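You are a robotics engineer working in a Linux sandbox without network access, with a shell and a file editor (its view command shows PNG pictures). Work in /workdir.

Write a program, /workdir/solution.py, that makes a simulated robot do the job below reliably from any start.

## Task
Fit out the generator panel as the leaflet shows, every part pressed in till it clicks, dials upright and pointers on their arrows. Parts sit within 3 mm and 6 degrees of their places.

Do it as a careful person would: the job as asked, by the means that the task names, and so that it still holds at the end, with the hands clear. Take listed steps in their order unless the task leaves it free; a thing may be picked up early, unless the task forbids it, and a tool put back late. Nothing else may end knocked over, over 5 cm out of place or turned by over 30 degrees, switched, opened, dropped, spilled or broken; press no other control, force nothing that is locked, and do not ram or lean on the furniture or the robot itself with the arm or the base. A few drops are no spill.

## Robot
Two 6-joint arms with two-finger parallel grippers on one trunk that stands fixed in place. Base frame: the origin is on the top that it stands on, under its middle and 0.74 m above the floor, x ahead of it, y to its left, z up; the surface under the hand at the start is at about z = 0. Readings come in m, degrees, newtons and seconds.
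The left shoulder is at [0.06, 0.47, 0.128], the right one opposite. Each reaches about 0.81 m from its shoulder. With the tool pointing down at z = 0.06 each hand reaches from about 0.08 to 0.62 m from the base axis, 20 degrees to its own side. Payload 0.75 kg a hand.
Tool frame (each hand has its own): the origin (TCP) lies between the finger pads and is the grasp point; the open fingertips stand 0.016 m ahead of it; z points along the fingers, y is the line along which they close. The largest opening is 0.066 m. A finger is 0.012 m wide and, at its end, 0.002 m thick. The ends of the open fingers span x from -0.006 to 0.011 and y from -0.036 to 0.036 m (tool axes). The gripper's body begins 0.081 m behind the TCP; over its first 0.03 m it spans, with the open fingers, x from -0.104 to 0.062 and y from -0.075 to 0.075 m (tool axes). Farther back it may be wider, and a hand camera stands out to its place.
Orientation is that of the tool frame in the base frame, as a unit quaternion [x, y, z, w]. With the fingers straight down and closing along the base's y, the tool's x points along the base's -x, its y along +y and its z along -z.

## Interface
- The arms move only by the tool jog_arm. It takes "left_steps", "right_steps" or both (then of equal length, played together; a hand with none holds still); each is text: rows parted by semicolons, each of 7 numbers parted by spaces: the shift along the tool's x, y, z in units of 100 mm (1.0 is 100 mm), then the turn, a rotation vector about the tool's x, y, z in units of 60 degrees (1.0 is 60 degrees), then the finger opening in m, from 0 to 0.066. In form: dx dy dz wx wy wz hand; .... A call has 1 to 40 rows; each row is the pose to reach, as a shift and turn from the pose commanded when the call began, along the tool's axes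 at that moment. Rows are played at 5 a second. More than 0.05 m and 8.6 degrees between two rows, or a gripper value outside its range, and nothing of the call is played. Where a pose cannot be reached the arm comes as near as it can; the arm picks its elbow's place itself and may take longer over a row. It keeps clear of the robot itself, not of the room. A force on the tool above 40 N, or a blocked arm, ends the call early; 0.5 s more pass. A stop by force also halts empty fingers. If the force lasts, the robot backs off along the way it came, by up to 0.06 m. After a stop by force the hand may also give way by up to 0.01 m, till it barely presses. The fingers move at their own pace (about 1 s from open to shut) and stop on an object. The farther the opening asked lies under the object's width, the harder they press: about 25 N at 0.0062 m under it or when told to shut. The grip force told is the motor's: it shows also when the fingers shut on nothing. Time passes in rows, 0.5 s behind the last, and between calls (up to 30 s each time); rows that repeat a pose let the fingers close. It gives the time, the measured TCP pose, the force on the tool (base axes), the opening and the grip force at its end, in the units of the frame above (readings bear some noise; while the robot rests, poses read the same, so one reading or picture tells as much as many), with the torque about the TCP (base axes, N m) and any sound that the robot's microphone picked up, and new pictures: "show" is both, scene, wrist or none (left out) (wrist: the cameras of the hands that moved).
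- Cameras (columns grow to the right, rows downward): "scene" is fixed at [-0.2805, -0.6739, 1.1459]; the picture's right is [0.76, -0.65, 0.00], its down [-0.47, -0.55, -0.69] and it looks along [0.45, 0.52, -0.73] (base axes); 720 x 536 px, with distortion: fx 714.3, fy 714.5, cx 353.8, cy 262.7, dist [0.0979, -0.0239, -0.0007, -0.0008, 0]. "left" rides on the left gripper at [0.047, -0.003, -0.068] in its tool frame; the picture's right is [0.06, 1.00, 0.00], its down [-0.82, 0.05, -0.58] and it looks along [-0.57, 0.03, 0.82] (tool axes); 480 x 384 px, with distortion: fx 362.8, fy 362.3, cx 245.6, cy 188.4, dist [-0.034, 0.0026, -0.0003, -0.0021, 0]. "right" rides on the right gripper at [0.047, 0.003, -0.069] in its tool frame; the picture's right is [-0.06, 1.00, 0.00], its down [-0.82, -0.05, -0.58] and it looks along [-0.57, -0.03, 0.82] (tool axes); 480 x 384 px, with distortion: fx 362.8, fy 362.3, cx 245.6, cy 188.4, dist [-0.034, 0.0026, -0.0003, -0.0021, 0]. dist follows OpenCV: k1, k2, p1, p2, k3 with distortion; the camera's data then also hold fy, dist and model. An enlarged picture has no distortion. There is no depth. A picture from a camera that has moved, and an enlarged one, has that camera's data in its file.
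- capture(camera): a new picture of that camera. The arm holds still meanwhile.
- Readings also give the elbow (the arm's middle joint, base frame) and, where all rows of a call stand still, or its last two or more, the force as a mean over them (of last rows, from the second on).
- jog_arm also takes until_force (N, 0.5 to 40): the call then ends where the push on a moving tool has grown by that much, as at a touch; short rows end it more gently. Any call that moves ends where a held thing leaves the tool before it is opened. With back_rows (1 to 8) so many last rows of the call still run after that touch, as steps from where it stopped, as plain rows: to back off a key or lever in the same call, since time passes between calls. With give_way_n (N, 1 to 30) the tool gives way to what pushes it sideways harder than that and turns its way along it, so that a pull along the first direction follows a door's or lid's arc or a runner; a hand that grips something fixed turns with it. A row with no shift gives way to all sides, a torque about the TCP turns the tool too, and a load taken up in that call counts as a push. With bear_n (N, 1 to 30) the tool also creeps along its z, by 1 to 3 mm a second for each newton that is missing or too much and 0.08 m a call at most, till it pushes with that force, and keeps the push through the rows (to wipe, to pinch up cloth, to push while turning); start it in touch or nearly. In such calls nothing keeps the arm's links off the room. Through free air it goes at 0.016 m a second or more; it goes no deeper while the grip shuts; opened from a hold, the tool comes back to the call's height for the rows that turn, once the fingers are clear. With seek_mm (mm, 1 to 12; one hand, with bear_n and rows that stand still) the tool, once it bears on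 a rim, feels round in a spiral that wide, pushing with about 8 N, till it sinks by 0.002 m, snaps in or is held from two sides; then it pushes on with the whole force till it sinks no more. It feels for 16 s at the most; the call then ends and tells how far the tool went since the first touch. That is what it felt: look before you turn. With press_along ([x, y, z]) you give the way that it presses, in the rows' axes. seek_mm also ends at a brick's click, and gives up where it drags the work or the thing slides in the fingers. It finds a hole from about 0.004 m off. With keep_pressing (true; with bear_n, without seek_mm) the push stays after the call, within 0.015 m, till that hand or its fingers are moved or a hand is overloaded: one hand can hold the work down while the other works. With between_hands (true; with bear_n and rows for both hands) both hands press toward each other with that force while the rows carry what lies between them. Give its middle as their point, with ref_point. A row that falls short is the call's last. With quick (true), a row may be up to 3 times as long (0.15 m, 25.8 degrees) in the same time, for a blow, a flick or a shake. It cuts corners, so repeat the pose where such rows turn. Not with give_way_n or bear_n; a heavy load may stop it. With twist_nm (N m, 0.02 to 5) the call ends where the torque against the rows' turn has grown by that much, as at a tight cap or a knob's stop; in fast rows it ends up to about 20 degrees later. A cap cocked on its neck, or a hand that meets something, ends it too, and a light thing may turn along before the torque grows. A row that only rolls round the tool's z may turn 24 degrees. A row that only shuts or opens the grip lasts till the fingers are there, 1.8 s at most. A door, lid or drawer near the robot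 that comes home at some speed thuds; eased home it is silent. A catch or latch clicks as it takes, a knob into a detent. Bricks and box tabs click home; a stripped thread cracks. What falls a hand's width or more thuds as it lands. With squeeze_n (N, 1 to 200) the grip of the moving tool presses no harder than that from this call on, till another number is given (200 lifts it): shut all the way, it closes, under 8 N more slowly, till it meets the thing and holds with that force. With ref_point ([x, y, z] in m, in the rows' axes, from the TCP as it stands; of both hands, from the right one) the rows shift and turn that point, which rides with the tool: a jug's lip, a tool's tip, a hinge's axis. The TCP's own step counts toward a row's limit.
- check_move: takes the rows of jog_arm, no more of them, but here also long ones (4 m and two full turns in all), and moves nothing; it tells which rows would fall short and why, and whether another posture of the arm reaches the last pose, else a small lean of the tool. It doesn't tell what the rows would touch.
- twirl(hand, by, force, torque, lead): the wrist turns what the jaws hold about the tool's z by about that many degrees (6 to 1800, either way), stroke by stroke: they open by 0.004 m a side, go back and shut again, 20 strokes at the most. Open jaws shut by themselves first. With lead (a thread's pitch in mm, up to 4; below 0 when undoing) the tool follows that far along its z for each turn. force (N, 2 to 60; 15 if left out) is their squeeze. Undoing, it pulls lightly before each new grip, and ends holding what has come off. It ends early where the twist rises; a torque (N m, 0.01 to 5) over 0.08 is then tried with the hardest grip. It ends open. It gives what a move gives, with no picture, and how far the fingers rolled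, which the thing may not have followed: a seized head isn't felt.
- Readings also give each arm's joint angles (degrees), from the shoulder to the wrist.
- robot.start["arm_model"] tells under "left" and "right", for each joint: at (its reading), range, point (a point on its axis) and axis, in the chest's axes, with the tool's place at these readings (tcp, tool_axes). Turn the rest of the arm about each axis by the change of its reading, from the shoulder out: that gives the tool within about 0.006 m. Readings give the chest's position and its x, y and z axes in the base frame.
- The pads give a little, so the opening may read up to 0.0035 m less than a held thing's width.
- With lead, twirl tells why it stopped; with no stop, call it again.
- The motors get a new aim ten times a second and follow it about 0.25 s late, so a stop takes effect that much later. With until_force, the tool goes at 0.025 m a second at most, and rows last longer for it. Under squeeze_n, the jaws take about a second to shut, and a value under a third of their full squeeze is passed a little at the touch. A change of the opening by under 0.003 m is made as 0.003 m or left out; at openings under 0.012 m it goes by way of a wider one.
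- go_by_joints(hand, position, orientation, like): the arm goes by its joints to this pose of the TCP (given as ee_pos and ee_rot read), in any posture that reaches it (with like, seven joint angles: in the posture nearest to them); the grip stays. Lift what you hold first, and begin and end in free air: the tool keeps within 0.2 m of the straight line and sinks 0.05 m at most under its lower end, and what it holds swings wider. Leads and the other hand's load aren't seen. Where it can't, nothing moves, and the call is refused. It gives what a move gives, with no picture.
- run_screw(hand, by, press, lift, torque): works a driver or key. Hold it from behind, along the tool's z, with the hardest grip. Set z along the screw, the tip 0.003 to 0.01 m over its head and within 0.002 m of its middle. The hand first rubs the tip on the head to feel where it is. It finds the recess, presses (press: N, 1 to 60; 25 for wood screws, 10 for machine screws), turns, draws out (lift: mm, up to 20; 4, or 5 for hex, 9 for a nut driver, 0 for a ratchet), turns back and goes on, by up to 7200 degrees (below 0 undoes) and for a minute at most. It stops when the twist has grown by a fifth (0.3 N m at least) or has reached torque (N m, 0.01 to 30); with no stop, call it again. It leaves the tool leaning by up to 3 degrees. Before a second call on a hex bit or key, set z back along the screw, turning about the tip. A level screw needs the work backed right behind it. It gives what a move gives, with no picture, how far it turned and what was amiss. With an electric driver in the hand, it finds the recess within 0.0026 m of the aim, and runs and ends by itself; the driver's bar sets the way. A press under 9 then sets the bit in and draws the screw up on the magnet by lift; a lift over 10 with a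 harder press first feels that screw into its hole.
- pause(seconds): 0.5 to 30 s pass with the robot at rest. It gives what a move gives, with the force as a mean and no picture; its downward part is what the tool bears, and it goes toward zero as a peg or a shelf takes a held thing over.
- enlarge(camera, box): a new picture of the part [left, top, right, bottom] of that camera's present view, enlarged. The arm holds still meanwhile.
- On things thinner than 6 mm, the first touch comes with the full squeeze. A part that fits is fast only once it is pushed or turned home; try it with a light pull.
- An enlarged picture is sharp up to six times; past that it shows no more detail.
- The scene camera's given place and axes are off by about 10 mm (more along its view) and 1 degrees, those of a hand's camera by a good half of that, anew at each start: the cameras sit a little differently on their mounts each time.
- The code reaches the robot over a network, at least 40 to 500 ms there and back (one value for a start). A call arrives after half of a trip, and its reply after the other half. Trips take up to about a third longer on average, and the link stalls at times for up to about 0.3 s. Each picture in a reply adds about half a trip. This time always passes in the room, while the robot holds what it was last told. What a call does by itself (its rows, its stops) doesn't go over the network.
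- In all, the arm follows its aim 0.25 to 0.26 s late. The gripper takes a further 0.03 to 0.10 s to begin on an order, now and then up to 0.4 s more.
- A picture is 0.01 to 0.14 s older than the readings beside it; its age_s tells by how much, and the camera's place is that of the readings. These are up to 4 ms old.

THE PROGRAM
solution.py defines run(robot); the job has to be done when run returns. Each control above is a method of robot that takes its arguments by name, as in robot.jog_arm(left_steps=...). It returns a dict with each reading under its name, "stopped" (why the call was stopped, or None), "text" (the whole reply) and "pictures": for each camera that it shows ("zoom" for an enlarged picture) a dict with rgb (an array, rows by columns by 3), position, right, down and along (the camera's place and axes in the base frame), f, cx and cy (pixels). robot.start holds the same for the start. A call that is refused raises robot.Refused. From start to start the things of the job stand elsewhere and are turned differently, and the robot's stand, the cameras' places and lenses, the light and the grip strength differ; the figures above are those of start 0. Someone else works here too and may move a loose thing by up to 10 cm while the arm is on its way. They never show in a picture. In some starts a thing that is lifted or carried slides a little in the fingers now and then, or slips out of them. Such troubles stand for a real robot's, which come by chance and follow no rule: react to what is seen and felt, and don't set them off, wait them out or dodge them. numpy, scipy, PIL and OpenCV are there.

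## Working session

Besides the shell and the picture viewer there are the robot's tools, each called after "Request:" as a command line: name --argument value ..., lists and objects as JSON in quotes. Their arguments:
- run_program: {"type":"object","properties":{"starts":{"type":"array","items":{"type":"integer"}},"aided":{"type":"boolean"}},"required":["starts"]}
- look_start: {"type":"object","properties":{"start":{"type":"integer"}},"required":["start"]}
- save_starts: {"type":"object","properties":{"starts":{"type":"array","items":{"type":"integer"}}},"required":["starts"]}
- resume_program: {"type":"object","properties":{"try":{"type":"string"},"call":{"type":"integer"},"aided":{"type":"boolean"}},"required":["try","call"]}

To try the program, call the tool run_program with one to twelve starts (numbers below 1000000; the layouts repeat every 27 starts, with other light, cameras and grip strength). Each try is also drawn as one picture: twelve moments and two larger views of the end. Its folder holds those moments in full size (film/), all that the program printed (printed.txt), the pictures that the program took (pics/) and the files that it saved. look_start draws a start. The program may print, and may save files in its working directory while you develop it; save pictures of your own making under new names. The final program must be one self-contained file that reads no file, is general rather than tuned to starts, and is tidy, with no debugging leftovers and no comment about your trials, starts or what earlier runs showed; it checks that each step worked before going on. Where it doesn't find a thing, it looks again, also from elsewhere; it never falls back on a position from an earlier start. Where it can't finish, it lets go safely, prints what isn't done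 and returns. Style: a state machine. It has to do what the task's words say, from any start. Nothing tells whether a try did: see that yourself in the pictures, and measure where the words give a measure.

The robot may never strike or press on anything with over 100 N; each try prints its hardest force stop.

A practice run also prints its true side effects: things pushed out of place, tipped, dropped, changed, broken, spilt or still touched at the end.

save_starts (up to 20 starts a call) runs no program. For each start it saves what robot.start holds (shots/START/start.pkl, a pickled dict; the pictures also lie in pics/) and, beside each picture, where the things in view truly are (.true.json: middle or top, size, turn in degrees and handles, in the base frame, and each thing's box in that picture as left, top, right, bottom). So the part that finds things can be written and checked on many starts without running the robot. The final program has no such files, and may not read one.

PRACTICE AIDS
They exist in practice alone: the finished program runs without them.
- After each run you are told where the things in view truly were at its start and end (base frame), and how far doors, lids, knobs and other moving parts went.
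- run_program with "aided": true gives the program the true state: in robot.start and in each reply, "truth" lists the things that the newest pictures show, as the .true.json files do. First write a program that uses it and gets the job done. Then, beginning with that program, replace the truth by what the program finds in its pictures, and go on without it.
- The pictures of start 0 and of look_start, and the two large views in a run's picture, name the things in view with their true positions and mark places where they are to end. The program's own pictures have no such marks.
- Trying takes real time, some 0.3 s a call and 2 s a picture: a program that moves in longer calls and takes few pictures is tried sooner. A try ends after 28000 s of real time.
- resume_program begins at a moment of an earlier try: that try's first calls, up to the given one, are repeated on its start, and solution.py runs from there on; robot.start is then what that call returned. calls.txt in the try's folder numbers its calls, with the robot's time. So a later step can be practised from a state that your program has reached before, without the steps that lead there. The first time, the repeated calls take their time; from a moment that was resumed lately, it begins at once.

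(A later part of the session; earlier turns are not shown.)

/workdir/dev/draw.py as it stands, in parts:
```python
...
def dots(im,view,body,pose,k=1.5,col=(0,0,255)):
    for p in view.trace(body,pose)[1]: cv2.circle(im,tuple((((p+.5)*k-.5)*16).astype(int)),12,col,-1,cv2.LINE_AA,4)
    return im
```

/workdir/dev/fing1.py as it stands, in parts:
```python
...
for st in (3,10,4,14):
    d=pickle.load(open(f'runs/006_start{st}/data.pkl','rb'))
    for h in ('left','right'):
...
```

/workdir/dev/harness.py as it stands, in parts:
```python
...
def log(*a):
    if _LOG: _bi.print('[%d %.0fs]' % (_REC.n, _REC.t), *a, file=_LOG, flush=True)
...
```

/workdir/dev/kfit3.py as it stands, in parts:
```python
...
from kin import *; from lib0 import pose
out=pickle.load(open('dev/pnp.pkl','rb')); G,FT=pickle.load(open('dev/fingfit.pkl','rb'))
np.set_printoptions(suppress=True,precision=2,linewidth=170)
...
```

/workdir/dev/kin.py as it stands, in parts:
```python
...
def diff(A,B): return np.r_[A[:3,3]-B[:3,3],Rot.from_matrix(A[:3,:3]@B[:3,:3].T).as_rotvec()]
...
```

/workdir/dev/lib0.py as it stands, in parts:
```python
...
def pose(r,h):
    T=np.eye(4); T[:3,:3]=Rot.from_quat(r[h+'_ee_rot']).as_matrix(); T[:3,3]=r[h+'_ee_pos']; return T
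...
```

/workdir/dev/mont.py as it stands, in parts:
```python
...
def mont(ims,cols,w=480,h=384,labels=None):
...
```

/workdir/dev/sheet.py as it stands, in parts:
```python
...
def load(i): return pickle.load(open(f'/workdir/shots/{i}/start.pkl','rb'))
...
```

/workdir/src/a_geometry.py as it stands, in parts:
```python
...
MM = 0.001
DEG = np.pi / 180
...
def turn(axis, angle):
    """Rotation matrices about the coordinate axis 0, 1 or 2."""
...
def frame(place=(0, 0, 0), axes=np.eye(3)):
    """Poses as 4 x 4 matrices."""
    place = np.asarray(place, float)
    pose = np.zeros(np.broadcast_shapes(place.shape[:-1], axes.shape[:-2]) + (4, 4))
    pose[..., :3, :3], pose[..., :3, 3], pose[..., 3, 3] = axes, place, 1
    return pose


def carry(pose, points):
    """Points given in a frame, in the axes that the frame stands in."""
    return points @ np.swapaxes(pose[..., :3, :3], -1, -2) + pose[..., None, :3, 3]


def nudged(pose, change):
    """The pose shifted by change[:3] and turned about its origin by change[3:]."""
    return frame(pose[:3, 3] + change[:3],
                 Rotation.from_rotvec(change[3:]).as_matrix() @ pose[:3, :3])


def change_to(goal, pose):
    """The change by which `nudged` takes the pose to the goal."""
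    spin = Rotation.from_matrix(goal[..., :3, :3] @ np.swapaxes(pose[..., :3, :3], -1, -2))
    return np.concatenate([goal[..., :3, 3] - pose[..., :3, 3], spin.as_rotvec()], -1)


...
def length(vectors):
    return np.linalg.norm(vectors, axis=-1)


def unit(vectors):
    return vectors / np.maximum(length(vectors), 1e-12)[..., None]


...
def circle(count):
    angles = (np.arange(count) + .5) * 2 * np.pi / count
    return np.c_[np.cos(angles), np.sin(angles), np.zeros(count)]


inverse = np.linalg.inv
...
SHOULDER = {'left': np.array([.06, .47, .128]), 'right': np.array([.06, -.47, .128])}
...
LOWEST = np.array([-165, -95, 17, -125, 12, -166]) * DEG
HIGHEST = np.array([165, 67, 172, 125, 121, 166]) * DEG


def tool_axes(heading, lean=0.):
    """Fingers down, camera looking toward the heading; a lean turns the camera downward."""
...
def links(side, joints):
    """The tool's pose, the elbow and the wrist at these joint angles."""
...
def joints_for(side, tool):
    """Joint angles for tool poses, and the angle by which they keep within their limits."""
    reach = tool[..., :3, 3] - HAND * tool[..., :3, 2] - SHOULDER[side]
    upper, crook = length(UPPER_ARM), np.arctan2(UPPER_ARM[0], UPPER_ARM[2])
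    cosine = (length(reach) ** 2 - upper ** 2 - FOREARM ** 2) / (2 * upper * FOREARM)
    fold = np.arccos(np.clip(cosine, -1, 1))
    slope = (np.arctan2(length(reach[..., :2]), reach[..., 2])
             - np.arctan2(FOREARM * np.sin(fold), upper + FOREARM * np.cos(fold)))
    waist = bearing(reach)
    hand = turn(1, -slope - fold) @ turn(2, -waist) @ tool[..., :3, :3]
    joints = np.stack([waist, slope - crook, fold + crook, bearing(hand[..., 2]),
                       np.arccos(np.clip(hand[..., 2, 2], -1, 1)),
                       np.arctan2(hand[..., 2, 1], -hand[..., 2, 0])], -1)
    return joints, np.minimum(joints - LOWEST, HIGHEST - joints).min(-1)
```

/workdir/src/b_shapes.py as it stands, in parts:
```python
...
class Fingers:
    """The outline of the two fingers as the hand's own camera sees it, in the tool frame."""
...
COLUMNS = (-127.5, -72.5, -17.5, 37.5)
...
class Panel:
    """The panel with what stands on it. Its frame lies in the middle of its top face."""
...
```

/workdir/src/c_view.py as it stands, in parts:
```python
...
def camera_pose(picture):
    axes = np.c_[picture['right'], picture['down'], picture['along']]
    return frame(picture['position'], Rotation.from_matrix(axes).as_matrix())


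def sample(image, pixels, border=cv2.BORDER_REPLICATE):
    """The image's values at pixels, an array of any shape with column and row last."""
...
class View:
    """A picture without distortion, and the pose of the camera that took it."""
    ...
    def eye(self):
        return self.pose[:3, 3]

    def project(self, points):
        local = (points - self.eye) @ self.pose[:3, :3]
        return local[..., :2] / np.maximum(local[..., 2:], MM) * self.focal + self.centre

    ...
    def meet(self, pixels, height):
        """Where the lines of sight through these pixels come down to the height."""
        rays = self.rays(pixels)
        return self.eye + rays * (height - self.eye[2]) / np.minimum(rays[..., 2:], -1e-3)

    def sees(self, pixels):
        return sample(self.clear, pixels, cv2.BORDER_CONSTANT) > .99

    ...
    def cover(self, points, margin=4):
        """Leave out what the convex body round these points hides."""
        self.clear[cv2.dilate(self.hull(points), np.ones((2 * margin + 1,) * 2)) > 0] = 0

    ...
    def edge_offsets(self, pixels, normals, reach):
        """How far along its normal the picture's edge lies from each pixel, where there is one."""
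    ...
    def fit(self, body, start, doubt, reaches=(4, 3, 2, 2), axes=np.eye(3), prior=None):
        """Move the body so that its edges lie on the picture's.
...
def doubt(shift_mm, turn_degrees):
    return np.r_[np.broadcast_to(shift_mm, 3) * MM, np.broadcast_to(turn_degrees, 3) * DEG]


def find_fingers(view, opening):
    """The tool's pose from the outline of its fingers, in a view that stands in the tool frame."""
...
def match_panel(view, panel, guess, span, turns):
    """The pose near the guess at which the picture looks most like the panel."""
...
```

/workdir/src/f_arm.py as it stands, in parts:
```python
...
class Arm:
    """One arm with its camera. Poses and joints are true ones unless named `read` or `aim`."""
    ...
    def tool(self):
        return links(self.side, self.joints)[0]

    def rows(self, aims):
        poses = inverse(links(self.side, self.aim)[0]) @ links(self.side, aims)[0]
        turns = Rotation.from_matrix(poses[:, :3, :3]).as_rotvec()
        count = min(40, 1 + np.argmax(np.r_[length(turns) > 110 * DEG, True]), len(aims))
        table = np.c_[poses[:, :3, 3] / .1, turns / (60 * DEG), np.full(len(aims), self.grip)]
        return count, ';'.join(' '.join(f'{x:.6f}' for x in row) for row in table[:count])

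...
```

```bash
cd /workdir && tail -1 runs/013_start0/log.txt; cat > dev/probe.py <<'E'
import sys; sys.path[:0]=['src','dev']
from f_arm import *
import pickle,re,collections
np.set_printoptions(suppress=True,precision=0,linewidth=170)
D=pickle.load(open('runs/013_start0/data.pkl','rb'))
for d in D[:3]: print(d[2][:500])
print(collections.Counter(w for d in D if d for w in set(re.findall(r'would meet[^;)]*|joint[^;).]{0,30}',d[2]))))
E
python3 dev/probe.py
```

```text
[422 4s] real 588 s, cpu 2 s
right hand would fall short: row 22, 23, 24, 25, 26, 27, 28, 29, 30, 31, 32, 33, 34, 35, 36 (row 22: the arm would meet the robot's body; short by 0.01 m and 0.0 degrees; no clear posture reaches the last pose from here)
left hand would fall short: row 8, 9, 10, 11, 12, 13, 14, 15, 16, 17, 18, 19, 20, 21, 22, 23, 24, 25, 26, 27, 28, 29, 30, 31, 32, 33, 34, 35, 36 (row 8: the arm would meet the robot's body; short by 0.022 m and 10.0 degrees; no clear posture reaches the last pose from here)
left hand would fall short: row 20, 21, 22, 23, 24, 25, 26, 27, 28, 29, 30, 31, 32, 33, 34, 35, 36 (row 20: the arm would meet the robot's body; short by 0.005 m and 0.0 degrees; no clear posture reaches the last pose from here)
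Counter({"would meet the robot's body": 367, 'joint 6 at its end (1 is at the sho': 36})
```

```bash
cd /workdir && cat > dev/probe.py <<'E'
import sys; sys.path[:0]=['src','dev']
from f_arm import *
import pickle,re,collections
np.set_printoptions(suppress=True,precision=0,linewidth=170)
D=pickle.load(open('runs/013_start0/data.pkl','rb'))
B=[];rows=[]
for k,d in enumerate(D):
    if not d: continue
    side,aims,t=d; m=re.search(r"\(row (\d+): ([^;]*); short by ([\d.]+) m and ([\d.]+)",t)
    if not m:
        if k>=320: rows.append((k,side,'free',links(side,aims[-1])[0][:3,3]*1000-SHOULDER[side]*[1000,1000,0]))
        continue
    n=int(m[1])
    if 'body' not in m[2] or n<=9: continue
    q=aims[n-1]+(aims[n-2]-aims[n-1])*min(1,float(m[3])/.01); B.append((k,side,q))
pickle.dump(B,open('dev/bound.pkl','wb'))
print(len(B))
im=np.full((900,1800,3),255,'u1')
for k,side,q in B:
    T,e,w=links(side,q); p=T[:3,3]; o=np.zeros(3) if k<320 else SHOULDER[side]*(1,1,0); s=1 if side=='left' else -1
    vert=T[2,2]<-.999; d=unit((o-p)*(1,1,0)); a=np.degrees(np.arctan2(d@T[:3,1],d@T[:3,0]))
    if vert:
        cv2.circle(im,(int(450+a*2.4)+(900 if k>=320 else 0),int(880-3*1000*length((p-o)[:2]))),4,(255,0,0) if p[2]<.05 else (0,160,0) if p[2]<.15 else (0,0,255),-1)
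for r in range(0,300,50): cv2.line(im,(0,880-3*r),(1800,880-3*r),(200,200,200)); cv2.putText(im,str(r),(0,880-3*r),0,.5,(0,0,0))
for a in range(-180,181,90):
    for o in (0,900): cv2.line(im,(int(450+a*2.4)+o,0),(int(450+a*2.4)+o,900),(200,200,200))
cv2.imwrite('v/m.jpg',cv2.resize(im,None,fx=.6,fy=.6,interpolation=cv2.INTER_AREA))
for r in rows[:12]: print(r)
E
python3 dev/probe.py
```

```text
245
(339, 'left', 'free', array([ 64.,  49., 200.]))
(344, 'right', 'free', array([ 77., -21., 200.]))
(358, 'left', 'free', array([ 40., -70., 200.]))
(361, 'left', 'free', array([ 18., -78., 200.]))
(371, 'left', 'free', array([ 34., -72., 200.]))
(375, 'left', 'free', array([ 21., -77., 200.]))
(376, 'right', 'free', array([ 48., -64., 200.]))
(377, 'left', 'free', array([ 65., -46., 200.]))
(385, 'left', 'free', array([ 66.,  46., 200.]))
(388, 'right', 'free', array([ 76.,  24., 200.]))
(408, 'right', 'free', array([ 30.,  74., 200.]))
(416, 'right', 'free', array([182.,  12.,  20.]))
```

View /workdir/v/m.jpg

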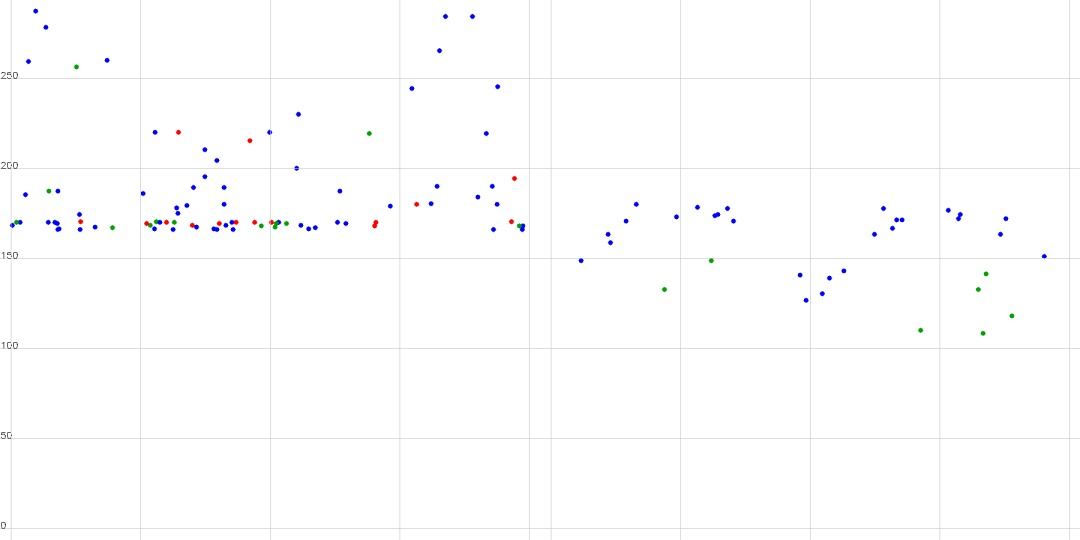

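```bash
cd /workdir && cat > dev/probe2.py <<'E'
import sys; sys.path[:0]=['src','dev']
from f_arm import *
import pickle
np.set_printoptions(suppress=True,precision=0,linewidth=170)
B=pickle.load(open('dev/bound.pkl','rb')); R=[]
for k,side,q in B:
    if k>=320: continue
    T,e,w=links(side,q); p=T[:3,3]
    ax=p-np.c_[[0,.05,.1,.15,.2]]*T[:3,2]; fo=w+np.c_[[.25,.5,.75,1]]*(e-w)
    vert=T[2,2]<-.999
    if vert and length(p[:2])<.172: continue
    o=SHOULDER[side]*(1,1,0)
    R.append((length(p[:2]),side[0],p*1000,length(ax[:,:2])*1000,length(fo[:,:2])*1000,'own %d'%(1000*length((p-o)[:2])),np.degrees(q)))
R.sort(key=lambda r:r[0])
for r in R[::2]: print(*r[1:])
E
python3 dev/probe2.py
```

```text
l [44.  8. 20.] [ 45.  77. 109. 141. 174.] [178. 202. 239. 285.] own 462 [-76.  33.  92. -44.  68. 119.]
l [ 48.  12. 100.] [ 50.  80. 112. 143. 175.] [205. 249. 300. 356.] own 457 [-77.  14. 107. -48.  51.  93.]
l [54. 25. 20.] [ 60.  91. 122. 154. 185.] [189. 210. 246. 290.] own 444 [-74.  33.  93. -41.  71. 123.]
r [ 65. -23. 100.] [ 69.  97. 126. 156. 186.] [221. 268. 320. 376.] own 446 [ 77.   9. 113.  46.  43.  97.]
l [ 67.  19. 200.] [ 70.  96. 125. 154. 184.] [226. 281. 342. 408.] own 451 [ -77.    2.  101.  -35.   56. -115.]
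l [ 85. -27.  20.] [ 89. 109. 133. 160. 189.] [200. 225. 262. 305.] own 497 [-74.  28. 101. -54.  45. 102.]
l [48. 76. 20.] [ 90. 120. 151. 182. 212.] [245. 282. 322. 363.] own 393 [-77.  12. 129. -65.  34. -70.]
l [ 88. -18.  40.] [ 90. 107. 130. 156. 184.] [205. 239. 281. 327.] own 488 [-75.  21. 109. -57.  36.  93.]
l [97. 15. 20.] [ 98. 115. 132. 149. 166.] [174. 203. 246. 296.] own 456 [-77.  29.  91. -23.  63. 105.]
l [ 91. -42. 100.] [100. 107. 122. 143. 168.] [192. 234. 284. 340.] own 513 [-77.  17. 101. -44.  38.  72.]
l [49. 95. 20.] [107. 137. 168. 199. 229.] [263. 300. 339. 379.] own 375 [-77.   8. 134. -71.  30. -68.]
r [107.  18. 100.] [109. 123. 138. 154. 170.] [173. 203. 251. 309.] own 490 [77. 26. 81. 21. 71. 96.]
l [115.  26. 100.] [118. 131. 145. 159. 174.] [169. 193. 238. 294.] own 447 [-77.  30.  74. -14.  91. -44.]
r [ 94. -74.  20.] [120. 137. 154. 171. 188.] [220. 261. 306. 355.] own 397 [ 77.  14. 117.  26.  41. 104.]
l [108.  51. 200.] [120. 135. 150. 165. 181.] [222. 278. 340. 407.] own 421 [-77.   2.  95. -15.  69.  48.]
l [125.  14. 200.] [126. 136. 153. 174. 198.] [245. 301. 364. 430.] own 460 [-77.  -2. 107. -20.  38.  31.]
l [120.  47.  20.] [129. 141. 154. 168. 182.] [213. 252. 298. 347.] own 426 [ -77.   16.  114.  -20.   35. -131.]
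l [123.  42.  20.] [130. 141. 153. 166. 180.] [210. 249. 295. 345.] own 432 [ -77.   16.  113.  -19.   35. -134.]
r [  29. -132.  100.] [135. 137. 146. 160. 178.] [210. 255. 306. 363.] own 339 [ 77.  12. 108.  33.  82.  50.]
r [101. -96. 200.] [139. 156. 172. 189. 206.] [255. 314. 379. 446.] own 376 [ 76.  -6. 104.  16.  68. 129.]
l [ 80. 115. 100.] [140. 147. 155. 165. 176.] [210. 258. 314. 374.] own 355 [-77.  10. 105. -18.  75. -57.]
l [133.  59. 200.] [146. 160. 178. 200. 223.] [276. 337. 401. 468.] own 417 [ -77.  -10.  115.  -11.   38. -162.]
l [152. -47.  40.] [159. 158. 159. 162. 167.] [173. 202. 246. 299.] own 525 [-77.  28.  89. -12.  45.  32.]
l [116. 110.  20.] [160. 174. 188. 203. 219.] [257. 299. 344. 392.] own 364 [-77.   6. 130. -17.  27.  36.]
l [130. 109. 100.] [170. 166. 165. 165. 166.] [184. 224. 276. 335.] own 367 [-77.  19.  92.  -4.  89. -11.]
l [174. -16.  20.] [175. 175. 175. 175. 175.] [167. 185. 225. 276.] own 499 [-77.  36.  77.   0.  67.  -7.]
r [177.  26.  20.] [179. 179. 179. 179. 179.] [166. 182. 220. 270.] own 509 [ 77.  38.  74.   0.  69. -15.]
r [ 150. -100.  200.] [180. 180. 180. 180. 180.] [217. 271. 332. 398.] own 380 [76.  4. 90. -0. 86.  8.]
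l [127. 127.  20.] [180. 174. 170. 168. 167.] [187. 223. 268. 319.] own 349 [-77.  23. 102.  -4.  74.  -8.]
r [ 144. -108.   20.] [180. 180. 180. 180. 180.] [211. 252. 300. 351.] own 371 [ 77.  15. 113.  -0.  52.   2.]
l [183.  30. 100.] [185. 180. 177. 175. 175.] [206. 253. 307. 367.] own 456 [-77.  11. 103.   7.  47. -19.]
l [143. 118.  40.] [185. 185. 185. 185. 185.] [219. 264. 314. 368.] own 361 [-77.  11. 114.  -0.  55.  54.]
l [137. 126.  40.] [186. 196. 207. 218. 230.] [272. 318. 367. 417.] own 352 [-77.   0. 131.  -3.  28.   6.]
r [ 143. -121.   40.] [187. 187. 187. 187. 187.] [222. 266. 317. 370.] own 358 [ 77.  10. 115.  -0.  55.  69.]
r [ 106. -154.  200.] [187. 203. 219. 235. 252.] [310. 375. 442. 511.] own 319 [ 76. -19. 117.  10.  64. 151.]
l [182. -51.  20.] [189. 189. 189. 189. 189.] [167. 174. 207. 257.] own 534 [-77.  43.  64.   0.  73. -29.]
r [ 139. -129.   20.] [190. 190. 190. 190. 190.] [224. 267. 315. 365.] own 349 [ 77.  11. 118.  -0.  51.   4.]
l [192. -30. 100.] [194. 181. 173. 171. 175.] [205. 248. 299. 355.] own 517 [-77.  14. 106.  11.  20. -14.]
l [195. -14.  40.] [195. 186. 178. 171. 165.] [181. 215. 261. 314.] own 501 [-77.  24.  96.   9.  41. -24.]
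l [177.  87. 100.] [197. 188. 180. 173. 167.] [174. 207. 256. 314.] own 400 [ -77.   24.   83.    7.   91. -159.]
l [197.  32. 200.] [200. 191. 183. 176. 171.] [204. 255. 316. 382.] own 458 [-77.   8.  88.  11.  67. -33.]
r [200.   2.  20.] [200. 197. 195. 195. 197.] [168. 168. 197. 245.] own 492 [ 77.  48.  57.  -9.  93. -25.]
l [135. 153.  20.] [204. 204. 204. 204. 204.] [241. 285. 332. 382.] own 325 [-77.   8. 123.   0.  49. -88.]
l [198.  58. 200.] [206. 196. 187. 179. 173.] [170. 197. 245. 304.] own 433 [ -77.   27.   59.   12.  110. -143.]
l [192.  86.  40.] [210. 197. 186. 175. 165.] [173. 203. 248. 301.] own 406 [ -77.   28.   90.   12.   79. -146.]
l [133. 169. 200.] [215. 215. 215. 215. 215.] [268. 329. 395. 463.] own 309 [ -76.   -9.  106.    0.   84. -114.]
r [ 130. -177.   20.] [219. 219. 219. 219. 219.] [258. 302. 350. 399.] own 301 [ 77.   4. 129.   0.  47. -20.]
r [ 128. -179.   20.] [220. 220. 220. 220. 220.] [260. 304. 352. 401.] own 298 [ 77.   4. 129.  -0.  47. 132.]
l [131. 177. 200.] [220. 220. 220. 220. 220.] [274. 336. 402. 471.] own 301 [-76. -11. 107.   0.  83. -67.]
l [197. 110. 100.] [226. 217. 210. 203. 198.] [241. 293. 350. 409.] own 384 [-77.   2. 115.  19.  51. -59.]
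l [135. 186.  20.] [230. 209. 191. 177. 167.] [185. 218. 259. 306.] own 293 [-77.  26. 104.   3.  88.   3.]
l [187. 151.  40.] [240. 217. 197. 179. 166.] [174. 203. 245. 295.] own 343 [-77.  30.  93.  15.  93.  20.]
r [ 120. -212.   20.] [244. 244. 244. 244. 244.] [286. 331. 378. 427.] own 264 [ 77.  -2. 136.  -0.  46.  39.]
l [ 87. 229. 200.] [245. 262. 279. 296. 313.] [378. 446. 516. 587.] own 242 [ -76.  -34.  128.   -9.   68. -151.]
r [ 119. -227.  100.] [256. 256. 256. 256. 256.] [310. 368. 429. 491.] own 250 [ 76. -15. 131.   0.  64. -87.]
r [253.  57.  20.] [259. 243. 226. 210. 195.] [168. 171. 201. 249.] own 561 [ 77.  46.  60. -21.  72.  87.]
l [ 41. 257. 100.] [260. 269. 279. 290. 302.] [359. 419. 481. 544.] own 214 [-77. -25. 142. -23.  62.  92.]
l [248. -77. 100.] [260. 243. 226. 209. 192.] [167. 173. 208. 260.] own 578 [-77.  41.  54.  18.  76. -64.]
r [  37. -271.  100.] [274. 281. 289. 297. 306.] [364. 425. 487. 550.] own 199 [ 76. -27. 143.  22.  65.  81.]
l [111. 255.  20.] [278. 278. 278. 278. 278.] [322. 367. 415. 464.] own 221 [-77.  -9. 145.  -0.  45.  13.]
l [109. 262.  20.] [284. 284. 284. 284. 284.] [328. 374. 422. 471.] own 213 [-77. -11. 146.  -0.  44.  75.]
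l [188. 215.  40.] [286. 274. 263. 252. 242.] [285. 332. 381. 431.] own 285 [ -77.   -3.  135.   27.   48. -100.]
l [109. 266.  40.] [287. 287. 287. 287. 287.] [335. 386. 438. 492.] own 210 [-77. -15. 145.  -0.  50.  18.]
l [288.  36. 200.] [290. 258. 227. 196. 165.] [182. 224. 280. 343.] own 490 [-77.  17.  82.  40.  74. -84.]
```

```bash
cd /workdir
python3 - <<'E'
s=open('src/a_geometry.py').read()
s=s.replace("""HIGHEST = np.array([165, 67, 172, 125, 121, 166]) * DEG
""","""HIGHEST = np.array([165, 67, 172, 125, 121, 166]) * DEG
INWARD = {'left': -1, 'right': 1}
WAIST_TO_TRUNK = 75 * DEG
""")
s=s.replace("""    return joints, np.minimum(joints - LOWEST, HIGHEST - joints).min(-1)""","""    within = np.minimum(joints - LOWEST, HIGHEST - joints).min(-1)
    return joints, np.minimum(within, WAIST_TO_TRUNK - INWARD[side] * waist)""")
open('src/a_geometry.py','w').write(s)
E
cat > dev/io_.py <<'E'
import json,cv2,numpy as np,pickle,glob
def pic(path):
    j=json.load(open(path[:-4]+'.json')); j=j.get('camera',j) if isinstance(j.get('camera'),dict) else j
    z={k:(np.array(v) if isinstance(v,list) else v) for k,v in j.items()}; z['rgb']=cv2.imread(path)[:,:,::-1].copy(); return z
def rec(run):
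    f=open(run+'/rec.pkl','rb'); L=[]
    try:
        while 1: L.append(pickle.load(f))
    except EOFError: pass
    return L
E
cat runs/011_start15/pics/009_zoom.json; cat > dev/t_cal.py <<'E'
import sys; sys.path[:0]=['src','dev']
from f_arm import *
from io_ import *; from draw import *; from mont import mont
np.set_printoptions(suppress=True,precision=2,linewidth=170)
class R: pass
r=R(); r.start=pickle.load(open('shots/15/start.pkl','rb')); arm=Arm(r,'left'); panel=Panel(); panel.pose=frame((.32,.11,.05),turn(2,-90*DEG))
ims=[]
for k,n in enumerate((9,13,16,18,21,23,27,30)):
    z=pic(f'runs/011_start15/pics/{n:03d}_zoom.png')
    if k==0: T,I,sh=find_fingers(View(z,arm.told_mount),.066); arm.mount=inverse(T)@arm.told_mount
    arm.read=joints_for('left',camera_pose(z)@inverse(arm.told_mount))[0]; v=View(z,arm.tool@arm.mount)
    for hull in Fingers(.066).hulls: v.cover(carry(arm.tool,hull),3)
    g=match_panel(v,panel,panel.pose,.07,np.arange(-6,7,2)*DEG)
    T,I,sh=v.fit(panel,g,doubt(15,3),(14,10,7,5,4,3,2,2)); print(sh,change_to(T,panel.pose)/doubt(1,1),np.sqrt(np.diag(inverse(I)))/doubt(1,1))
    if k<4: ims.append(dots(img(v,2),v,panel,T,2))
cv2.imwrite('v/m.jpg',mont(ims,2,960,768),[1,90])
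E
python3 dev/t_cal.py
```

```text
{"position": [0.3206, 0.1554, 0.3217], "right": [0.8919, -0.4505, 0.0395], "down": [-0.4523, -0.8879, 0.0851], "along": [-0.0033, -0.0938, -0.9956], "f": 352.6, "cx": 244.3, "cy": 188.1, "age_s": 0.049}0.739202657807309 [ 7.22 16.04  4.13  2.6  -1.95  0.8 ] [0.04 0.06 0.12 0.08 0.1  0.03]
0.7331288343558282 [-7.07  6.88 -5.14  1.21  1.53 -2.21] [0.07 0.05 0.17 0.11 0.09 0.04]
0.8795518207282913 [-1.47 19.6   1.78  4.77  1.85 -1.15] [0.07 0.07 0.14 0.11 0.13 0.04]
0.7223476297968398 [ 5.65 11.76  5.83  2.63  0.07 -0.63] [0.07 0.11 0.16 0.07 0.07 0.04]
0.7883720930232558 [-6.94 16.79 -1.6   1.56  1.68 -1.75] [0.08 0.06 0.26 0.18 0.17 0.05]
0.8308702791461412 [13.28 18.08 -3.04  3.09 -0.83  0.35] [0.16 0.08 0.17 0.05 0.07 0.04]
0.7683923705722071 [ 4.2  11.91 -4.27  2.94  0.81 -0.45] [0.06 0.05 0.18 0.11 0.1  0.03]
0.8162393162393162 [-8.5  14.05 -3.99  2.59  1.73 -0.89] [0.1  0.14 0.15 0.05 0.07 0.03]
```

View /workdir/v/m.jpg

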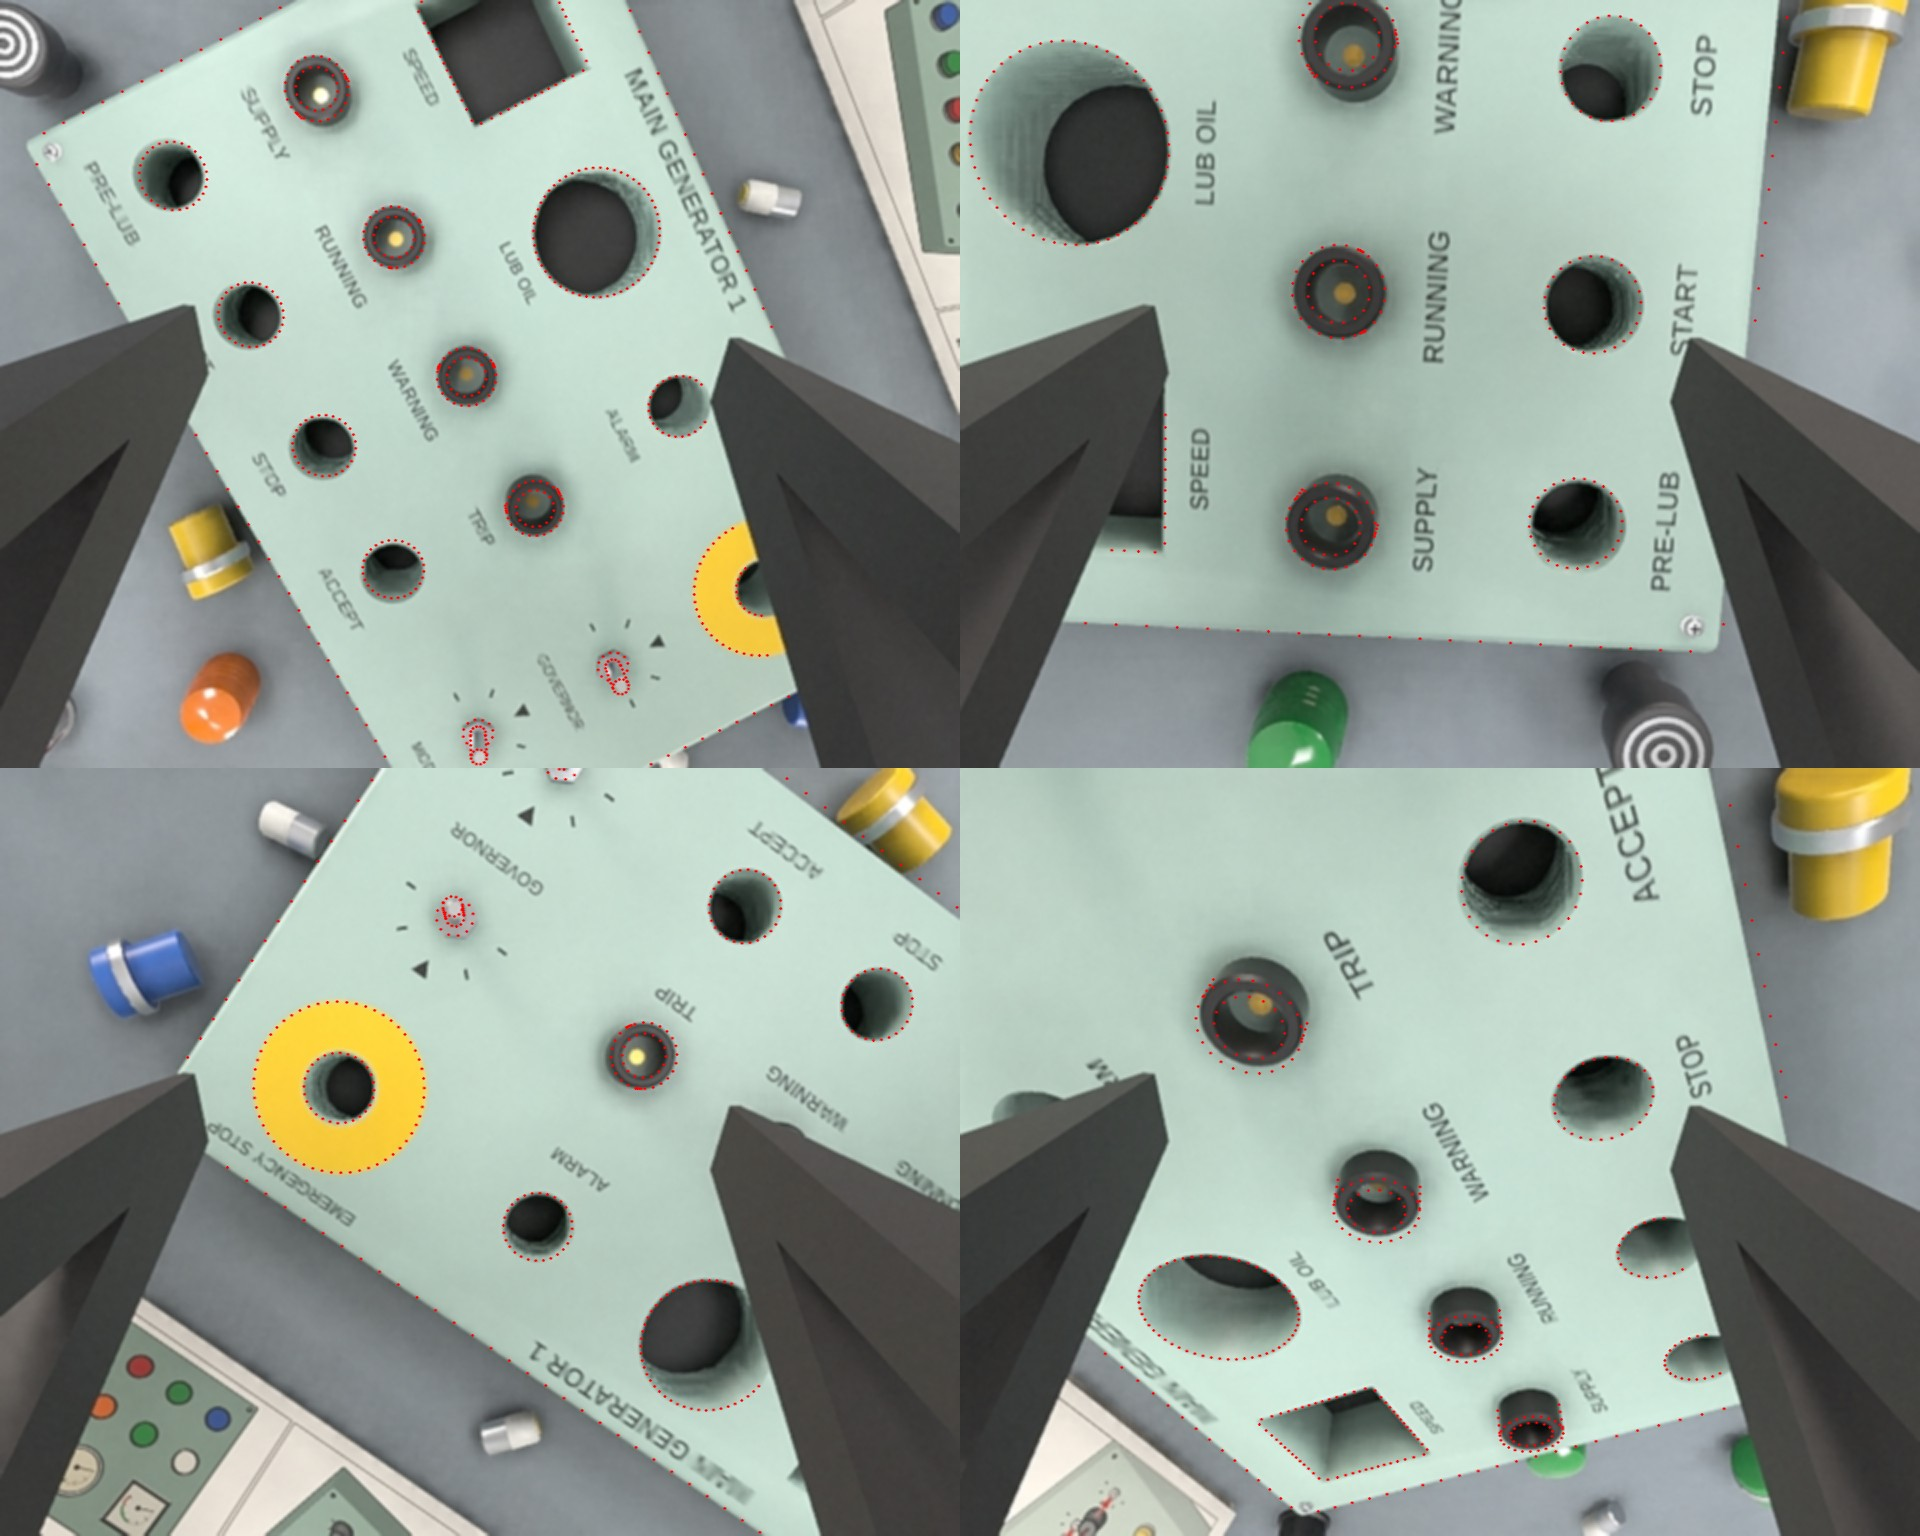

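```bash
cd /workdir && cat > dev/ba2.py <<'E'
import sys; sys.path[:0]=['src','dev']
from f_arm import *
import b_shapes as B
from io_ import *; from draw import *; from mont import mont
np.set_printoptions(suppress=True,precision=2,linewidth=170)
class R: pass
V=[]
out=pickle.load(open('dev/pnp.pkl','rb')); G,FT=pickle.load(open('dev/fingfit.pkl','rb'))
P0=Panel()
for st in (3,10,14):
    d=pickle.load(open(f'runs/006_start{st}/data.pkl','rb'))
    for o in out[st][::2]:
        if len(o['res'][1])<80: continue
        z=d[o['k']][2]; v=View(z,inverse(o['res'][0])); v.pose[:3,3]*=.9956
        for hull in Fingers(.066).hulls: v.cover(carry(v.pose@FT[f"{st} {o['h']}"],hull),3)
        T,I,sh=v.fit(P0,np.eye(4),doubt(5,2),(4,3,2)); v.pose=inverse(T)@v.pose; del v.grain
        if sh>.6: V.append(v)
print(len(V))
# each feature: name, params, function -> points,tangents
def disc(x,y,r,z=0,sq=False,n=32):
    o=circle(n); a=o@turn(2,-np.pi/2)
    if sq: o=o/abs(o).max(1,keepdims=True); a=np.trunc(a/abs(a).max(1,keepdims=True))
    return (o*r+(x,y,z))*MM,a
def line(k,c,z=0):
    t=np.linspace(-.9,.9,30)*(105 if k==0 else 160); p=np.c_[t*0+c,t,t*0+z] if k==0 else np.c_[t,t*0+c,t*0+z]; return p*MM,np.tile([k,1-k,0.],(30,1))
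def tri(x,y,w,h):
    c=np.array([[x,y,0],[x-w,y+h,0],[x+w,y+h,0],[x,y,0]]); t=np.array([.3,.5,.7])[:,None]
    return np.vstack([a+t*(b-a) for a,b in zip(c,c[1:])])*MM,np.repeat(unit(np.diff(c,axis=0)),3,0)
F={'sq':([-117.5,61,22.75],lambda p:disc(*p,sq=True)),'gauge':([-41.5,61,23.25],lambda p:disc(*p)),'alarm':([31,61,11.75],lambda p:disc(*p)),'stop':([113,61,11.75],lambda p:disc(*p)),'ring':([113,61,28.6],lambda p:disc(*p,n=48))}
for i,x in enumerate(COLUMNS):
    F['b%d'%i]=([x,-65,11.75],lambda p:disc(*p)); F['hout%d'%i]=([x,-5,10.5,9.5],lambda p:disc(*p)); F['hfoot%d'%i]=([x,-5,10.5],lambda p:disc(*p)); F['hin%d'%i]=([x,-5,7,9.5],lambda p:disc(*p))
for y in (-7,-67): F['shaft%d'%y]=([113,y,3,16],lambda p:disc(*p,n=12)); F['tri%d'%y]=([113,y+17,2.5,4.5],lambda p:tri(*p))
for k,c in ((0,160),(0,-160),(1,106),(1,-103)): F['edge%d %d'%(k,c)]=([c,-.3],lambda p,k=k:line(k,*p))
par={k:np.array(v[0],float) for k,v in F.items()}; idx={}; n=0
for k in F: idx[k]=slice(n,n+len(par[k])); n+=len(par[k])
for reach in (5,4,3,3,2,2,2,2):
    H=np.eye(n)*.5; g=np.zeros(n); keep=[]; st={k:[] for k in F}
    for v in V:
        Js=[];Jc=[];rs=[];ws=[]
        for k,(_,f) in F.items():
            P,A=f(par[k]); px=v.project(P); nn=unit(v.project(P+1e-4*A)-px)[:,::-1]*(1,-1); ok=v.sees(px)
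            if k.startswith('hfoot'): ok&=((P-np.r_[par[k][:2],0]*MM)*unit(v.eye-P)).sum(1)>2.5*MM
            if k.startswith('hout'): ok&=((P-np.r_[par[k][:2],par[k][3]]*MM)*unit(v.eye-P)).sum(1)<0
            if k.startswith('edge'): ok&=((v.eye-P)[:,int(k[4])]*np.sign(par[k][0])<-.02)
            if ok.sum()<3: continue
            P,px,nn=P[ok],px[ok],nn[ok]; off,found=v.edge_offsets(px,nn,reach)
            e=length(sample(v.rgb,px+(off[:,None]+1.5)*nn)-sample(v.rgb,px+(off[:,None]-1.5)*nn))/1.7
            pull=np.stack([((v.project(P+s)-px)*nn).sum(1) for s in np.eye(3)*1e-5],1)/1e-5
            J=np.zeros((len(P),n))
            for j in range(len(par[k])):
                q=par[k].copy(); q[j]+=.01; J[:,idx[k].start+j]=(pull*(f(q)[0][ok]-P)).sum(1)/.01
            Js.append(J); Jc.append(np.c_[pull,np.cross(P,pull)]); rs.append(off); ws.append(found*e**2/(e**2+200)/(1+(off/(reach/4))**2)**2*4); st[k]+=list(abs(off[found]))
        J,C,r,w=np.vstack(Js),np.vstack(Jc),np.concatenate(rs),np.concatenate(ws)
        Ci=inverse((C.T*w)@C+np.diag(1/doubt(5,2)**2)); X=(C.T*w)@J; b=C.T@(w*r)
        H+=(J.T*w)@J-X.T@Ci@X; g+=J.T@(w*r)-X.T@Ci@b; keep.append((Ci,X,b))
    for k,want in (('b0',(-127.5,-65)),('b3',(37.5,-65))):
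        for j in (0,1): i=idx[k].start+j; H[i,i]+=1e6; g[i]+=1e6*(want[j]-par[k][j])
    d=np.linalg.solve(H,g)
    for k in F: par[k]+=d[idx[k]]
    for v,(Ci,X,b) in zip(V,keep): v.pose=inverse(nudged(np.eye(4),Ci@(b-X@d)))@v.pose
for k in F: print(k,par[k],len(st[k]),'%.2f'%np.median(st[k]))
pickle.dump([v.pose for v in V],open('dev/ba2.pkl','wb'))
gx,gy=np.meshgrid(np.arange(-170,170,.2),np.arange(115,-115,-.2)); Q=np.stack([gx,gy,0*gx],-1)*MM; acc=0;W=0
for v in V:
    px=v.project(Q); w=v.sees(px)*(unit(v.eye-Q)[...,2])**12/length(v.eye-Q)**3; acc=acc+w[...,None]*sample(v.rgb,px); W=W+w
cv2.imwrite('v/panel.png',(acc/(W[...,None]+1e-9))[:,:,::-1])
E
time python3 dev/ba2.py
```

```text
71
sq [-117.16   60.71   22.54] 928 0.16
gauge [-41.6   61.2   23.37] 1787 0.17
alarm [30.55 61.09 11.8 ] 2264 0.15
stop [112.57  61.3   12.05] 2231 0.16
ring [112.52  61.16  28.78] 3157 0.11
b0 [-127.5   -65.     11.61] 409 0.15
hout0 [-127.86   -4.81   10.35    8.39] 410 0.16
hfoot0 [-127.93   -4.99   10.27] 292 0.07
hin0 [-127.9    -5.      7.34   10.31] 749 0.34
b1 [-72.43 -65.13  11.62] 732 0.16
hout1 [-72.76  -4.9   10.28   8.78] 774 0.18
hfoot1 [-72.79  -4.91  10.32] 388 0.07
hin1 [-72.93  -4.8    7.2    9.96] 1243 0.48
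b2 [-17.44 -65.08  11.68] 1051 0.15
hout2 [-17.67  -4.91  10.36   8.63] 1161 0.16
hfoot2 [-17.65  -4.89  10.39] 492 0.10
hin2 [-17.54  -4.82   7.23  10.03] 1909 0.46
b3 [ 37.5  -65.    11.78] 1560 0.17
hout3 [37.39 -4.9  10.27  8.72] 1179 0.16
hfoot3 [37.38 -4.89 10.47] 738 0.09
hin3 [37.33 -4.93  7.39  9.9 ] 2025 0.37
shaft-7 [112.54  -7.03   2.07  13.92] 608 0.52
tri-7 [112.54   9.24   2.87   5.8 ] 621 0.11
shaft-67 [112.54 -66.99   3.    13.06] 501 0.36
tri-67 [112.58 -50.76   2.88   5.69] 374 0.12
edge0 160 [160.19  -1.06] 744 0.07
edge0 -160 [-159.09   -0.79] 362 0.14
edge1 106 [105.33  -0.85] 1404 0.10
edge1 -103 [-104.13   -3.3 ] 379 0.07[ WARN:0@20.072] global loadsave.cpp:1063 imwrite_ Unsupported depth image for selected encoder is fallbacked to CV_8U.

real	0m20.260s
user	0m23.957s
sys	0m1.804s
```

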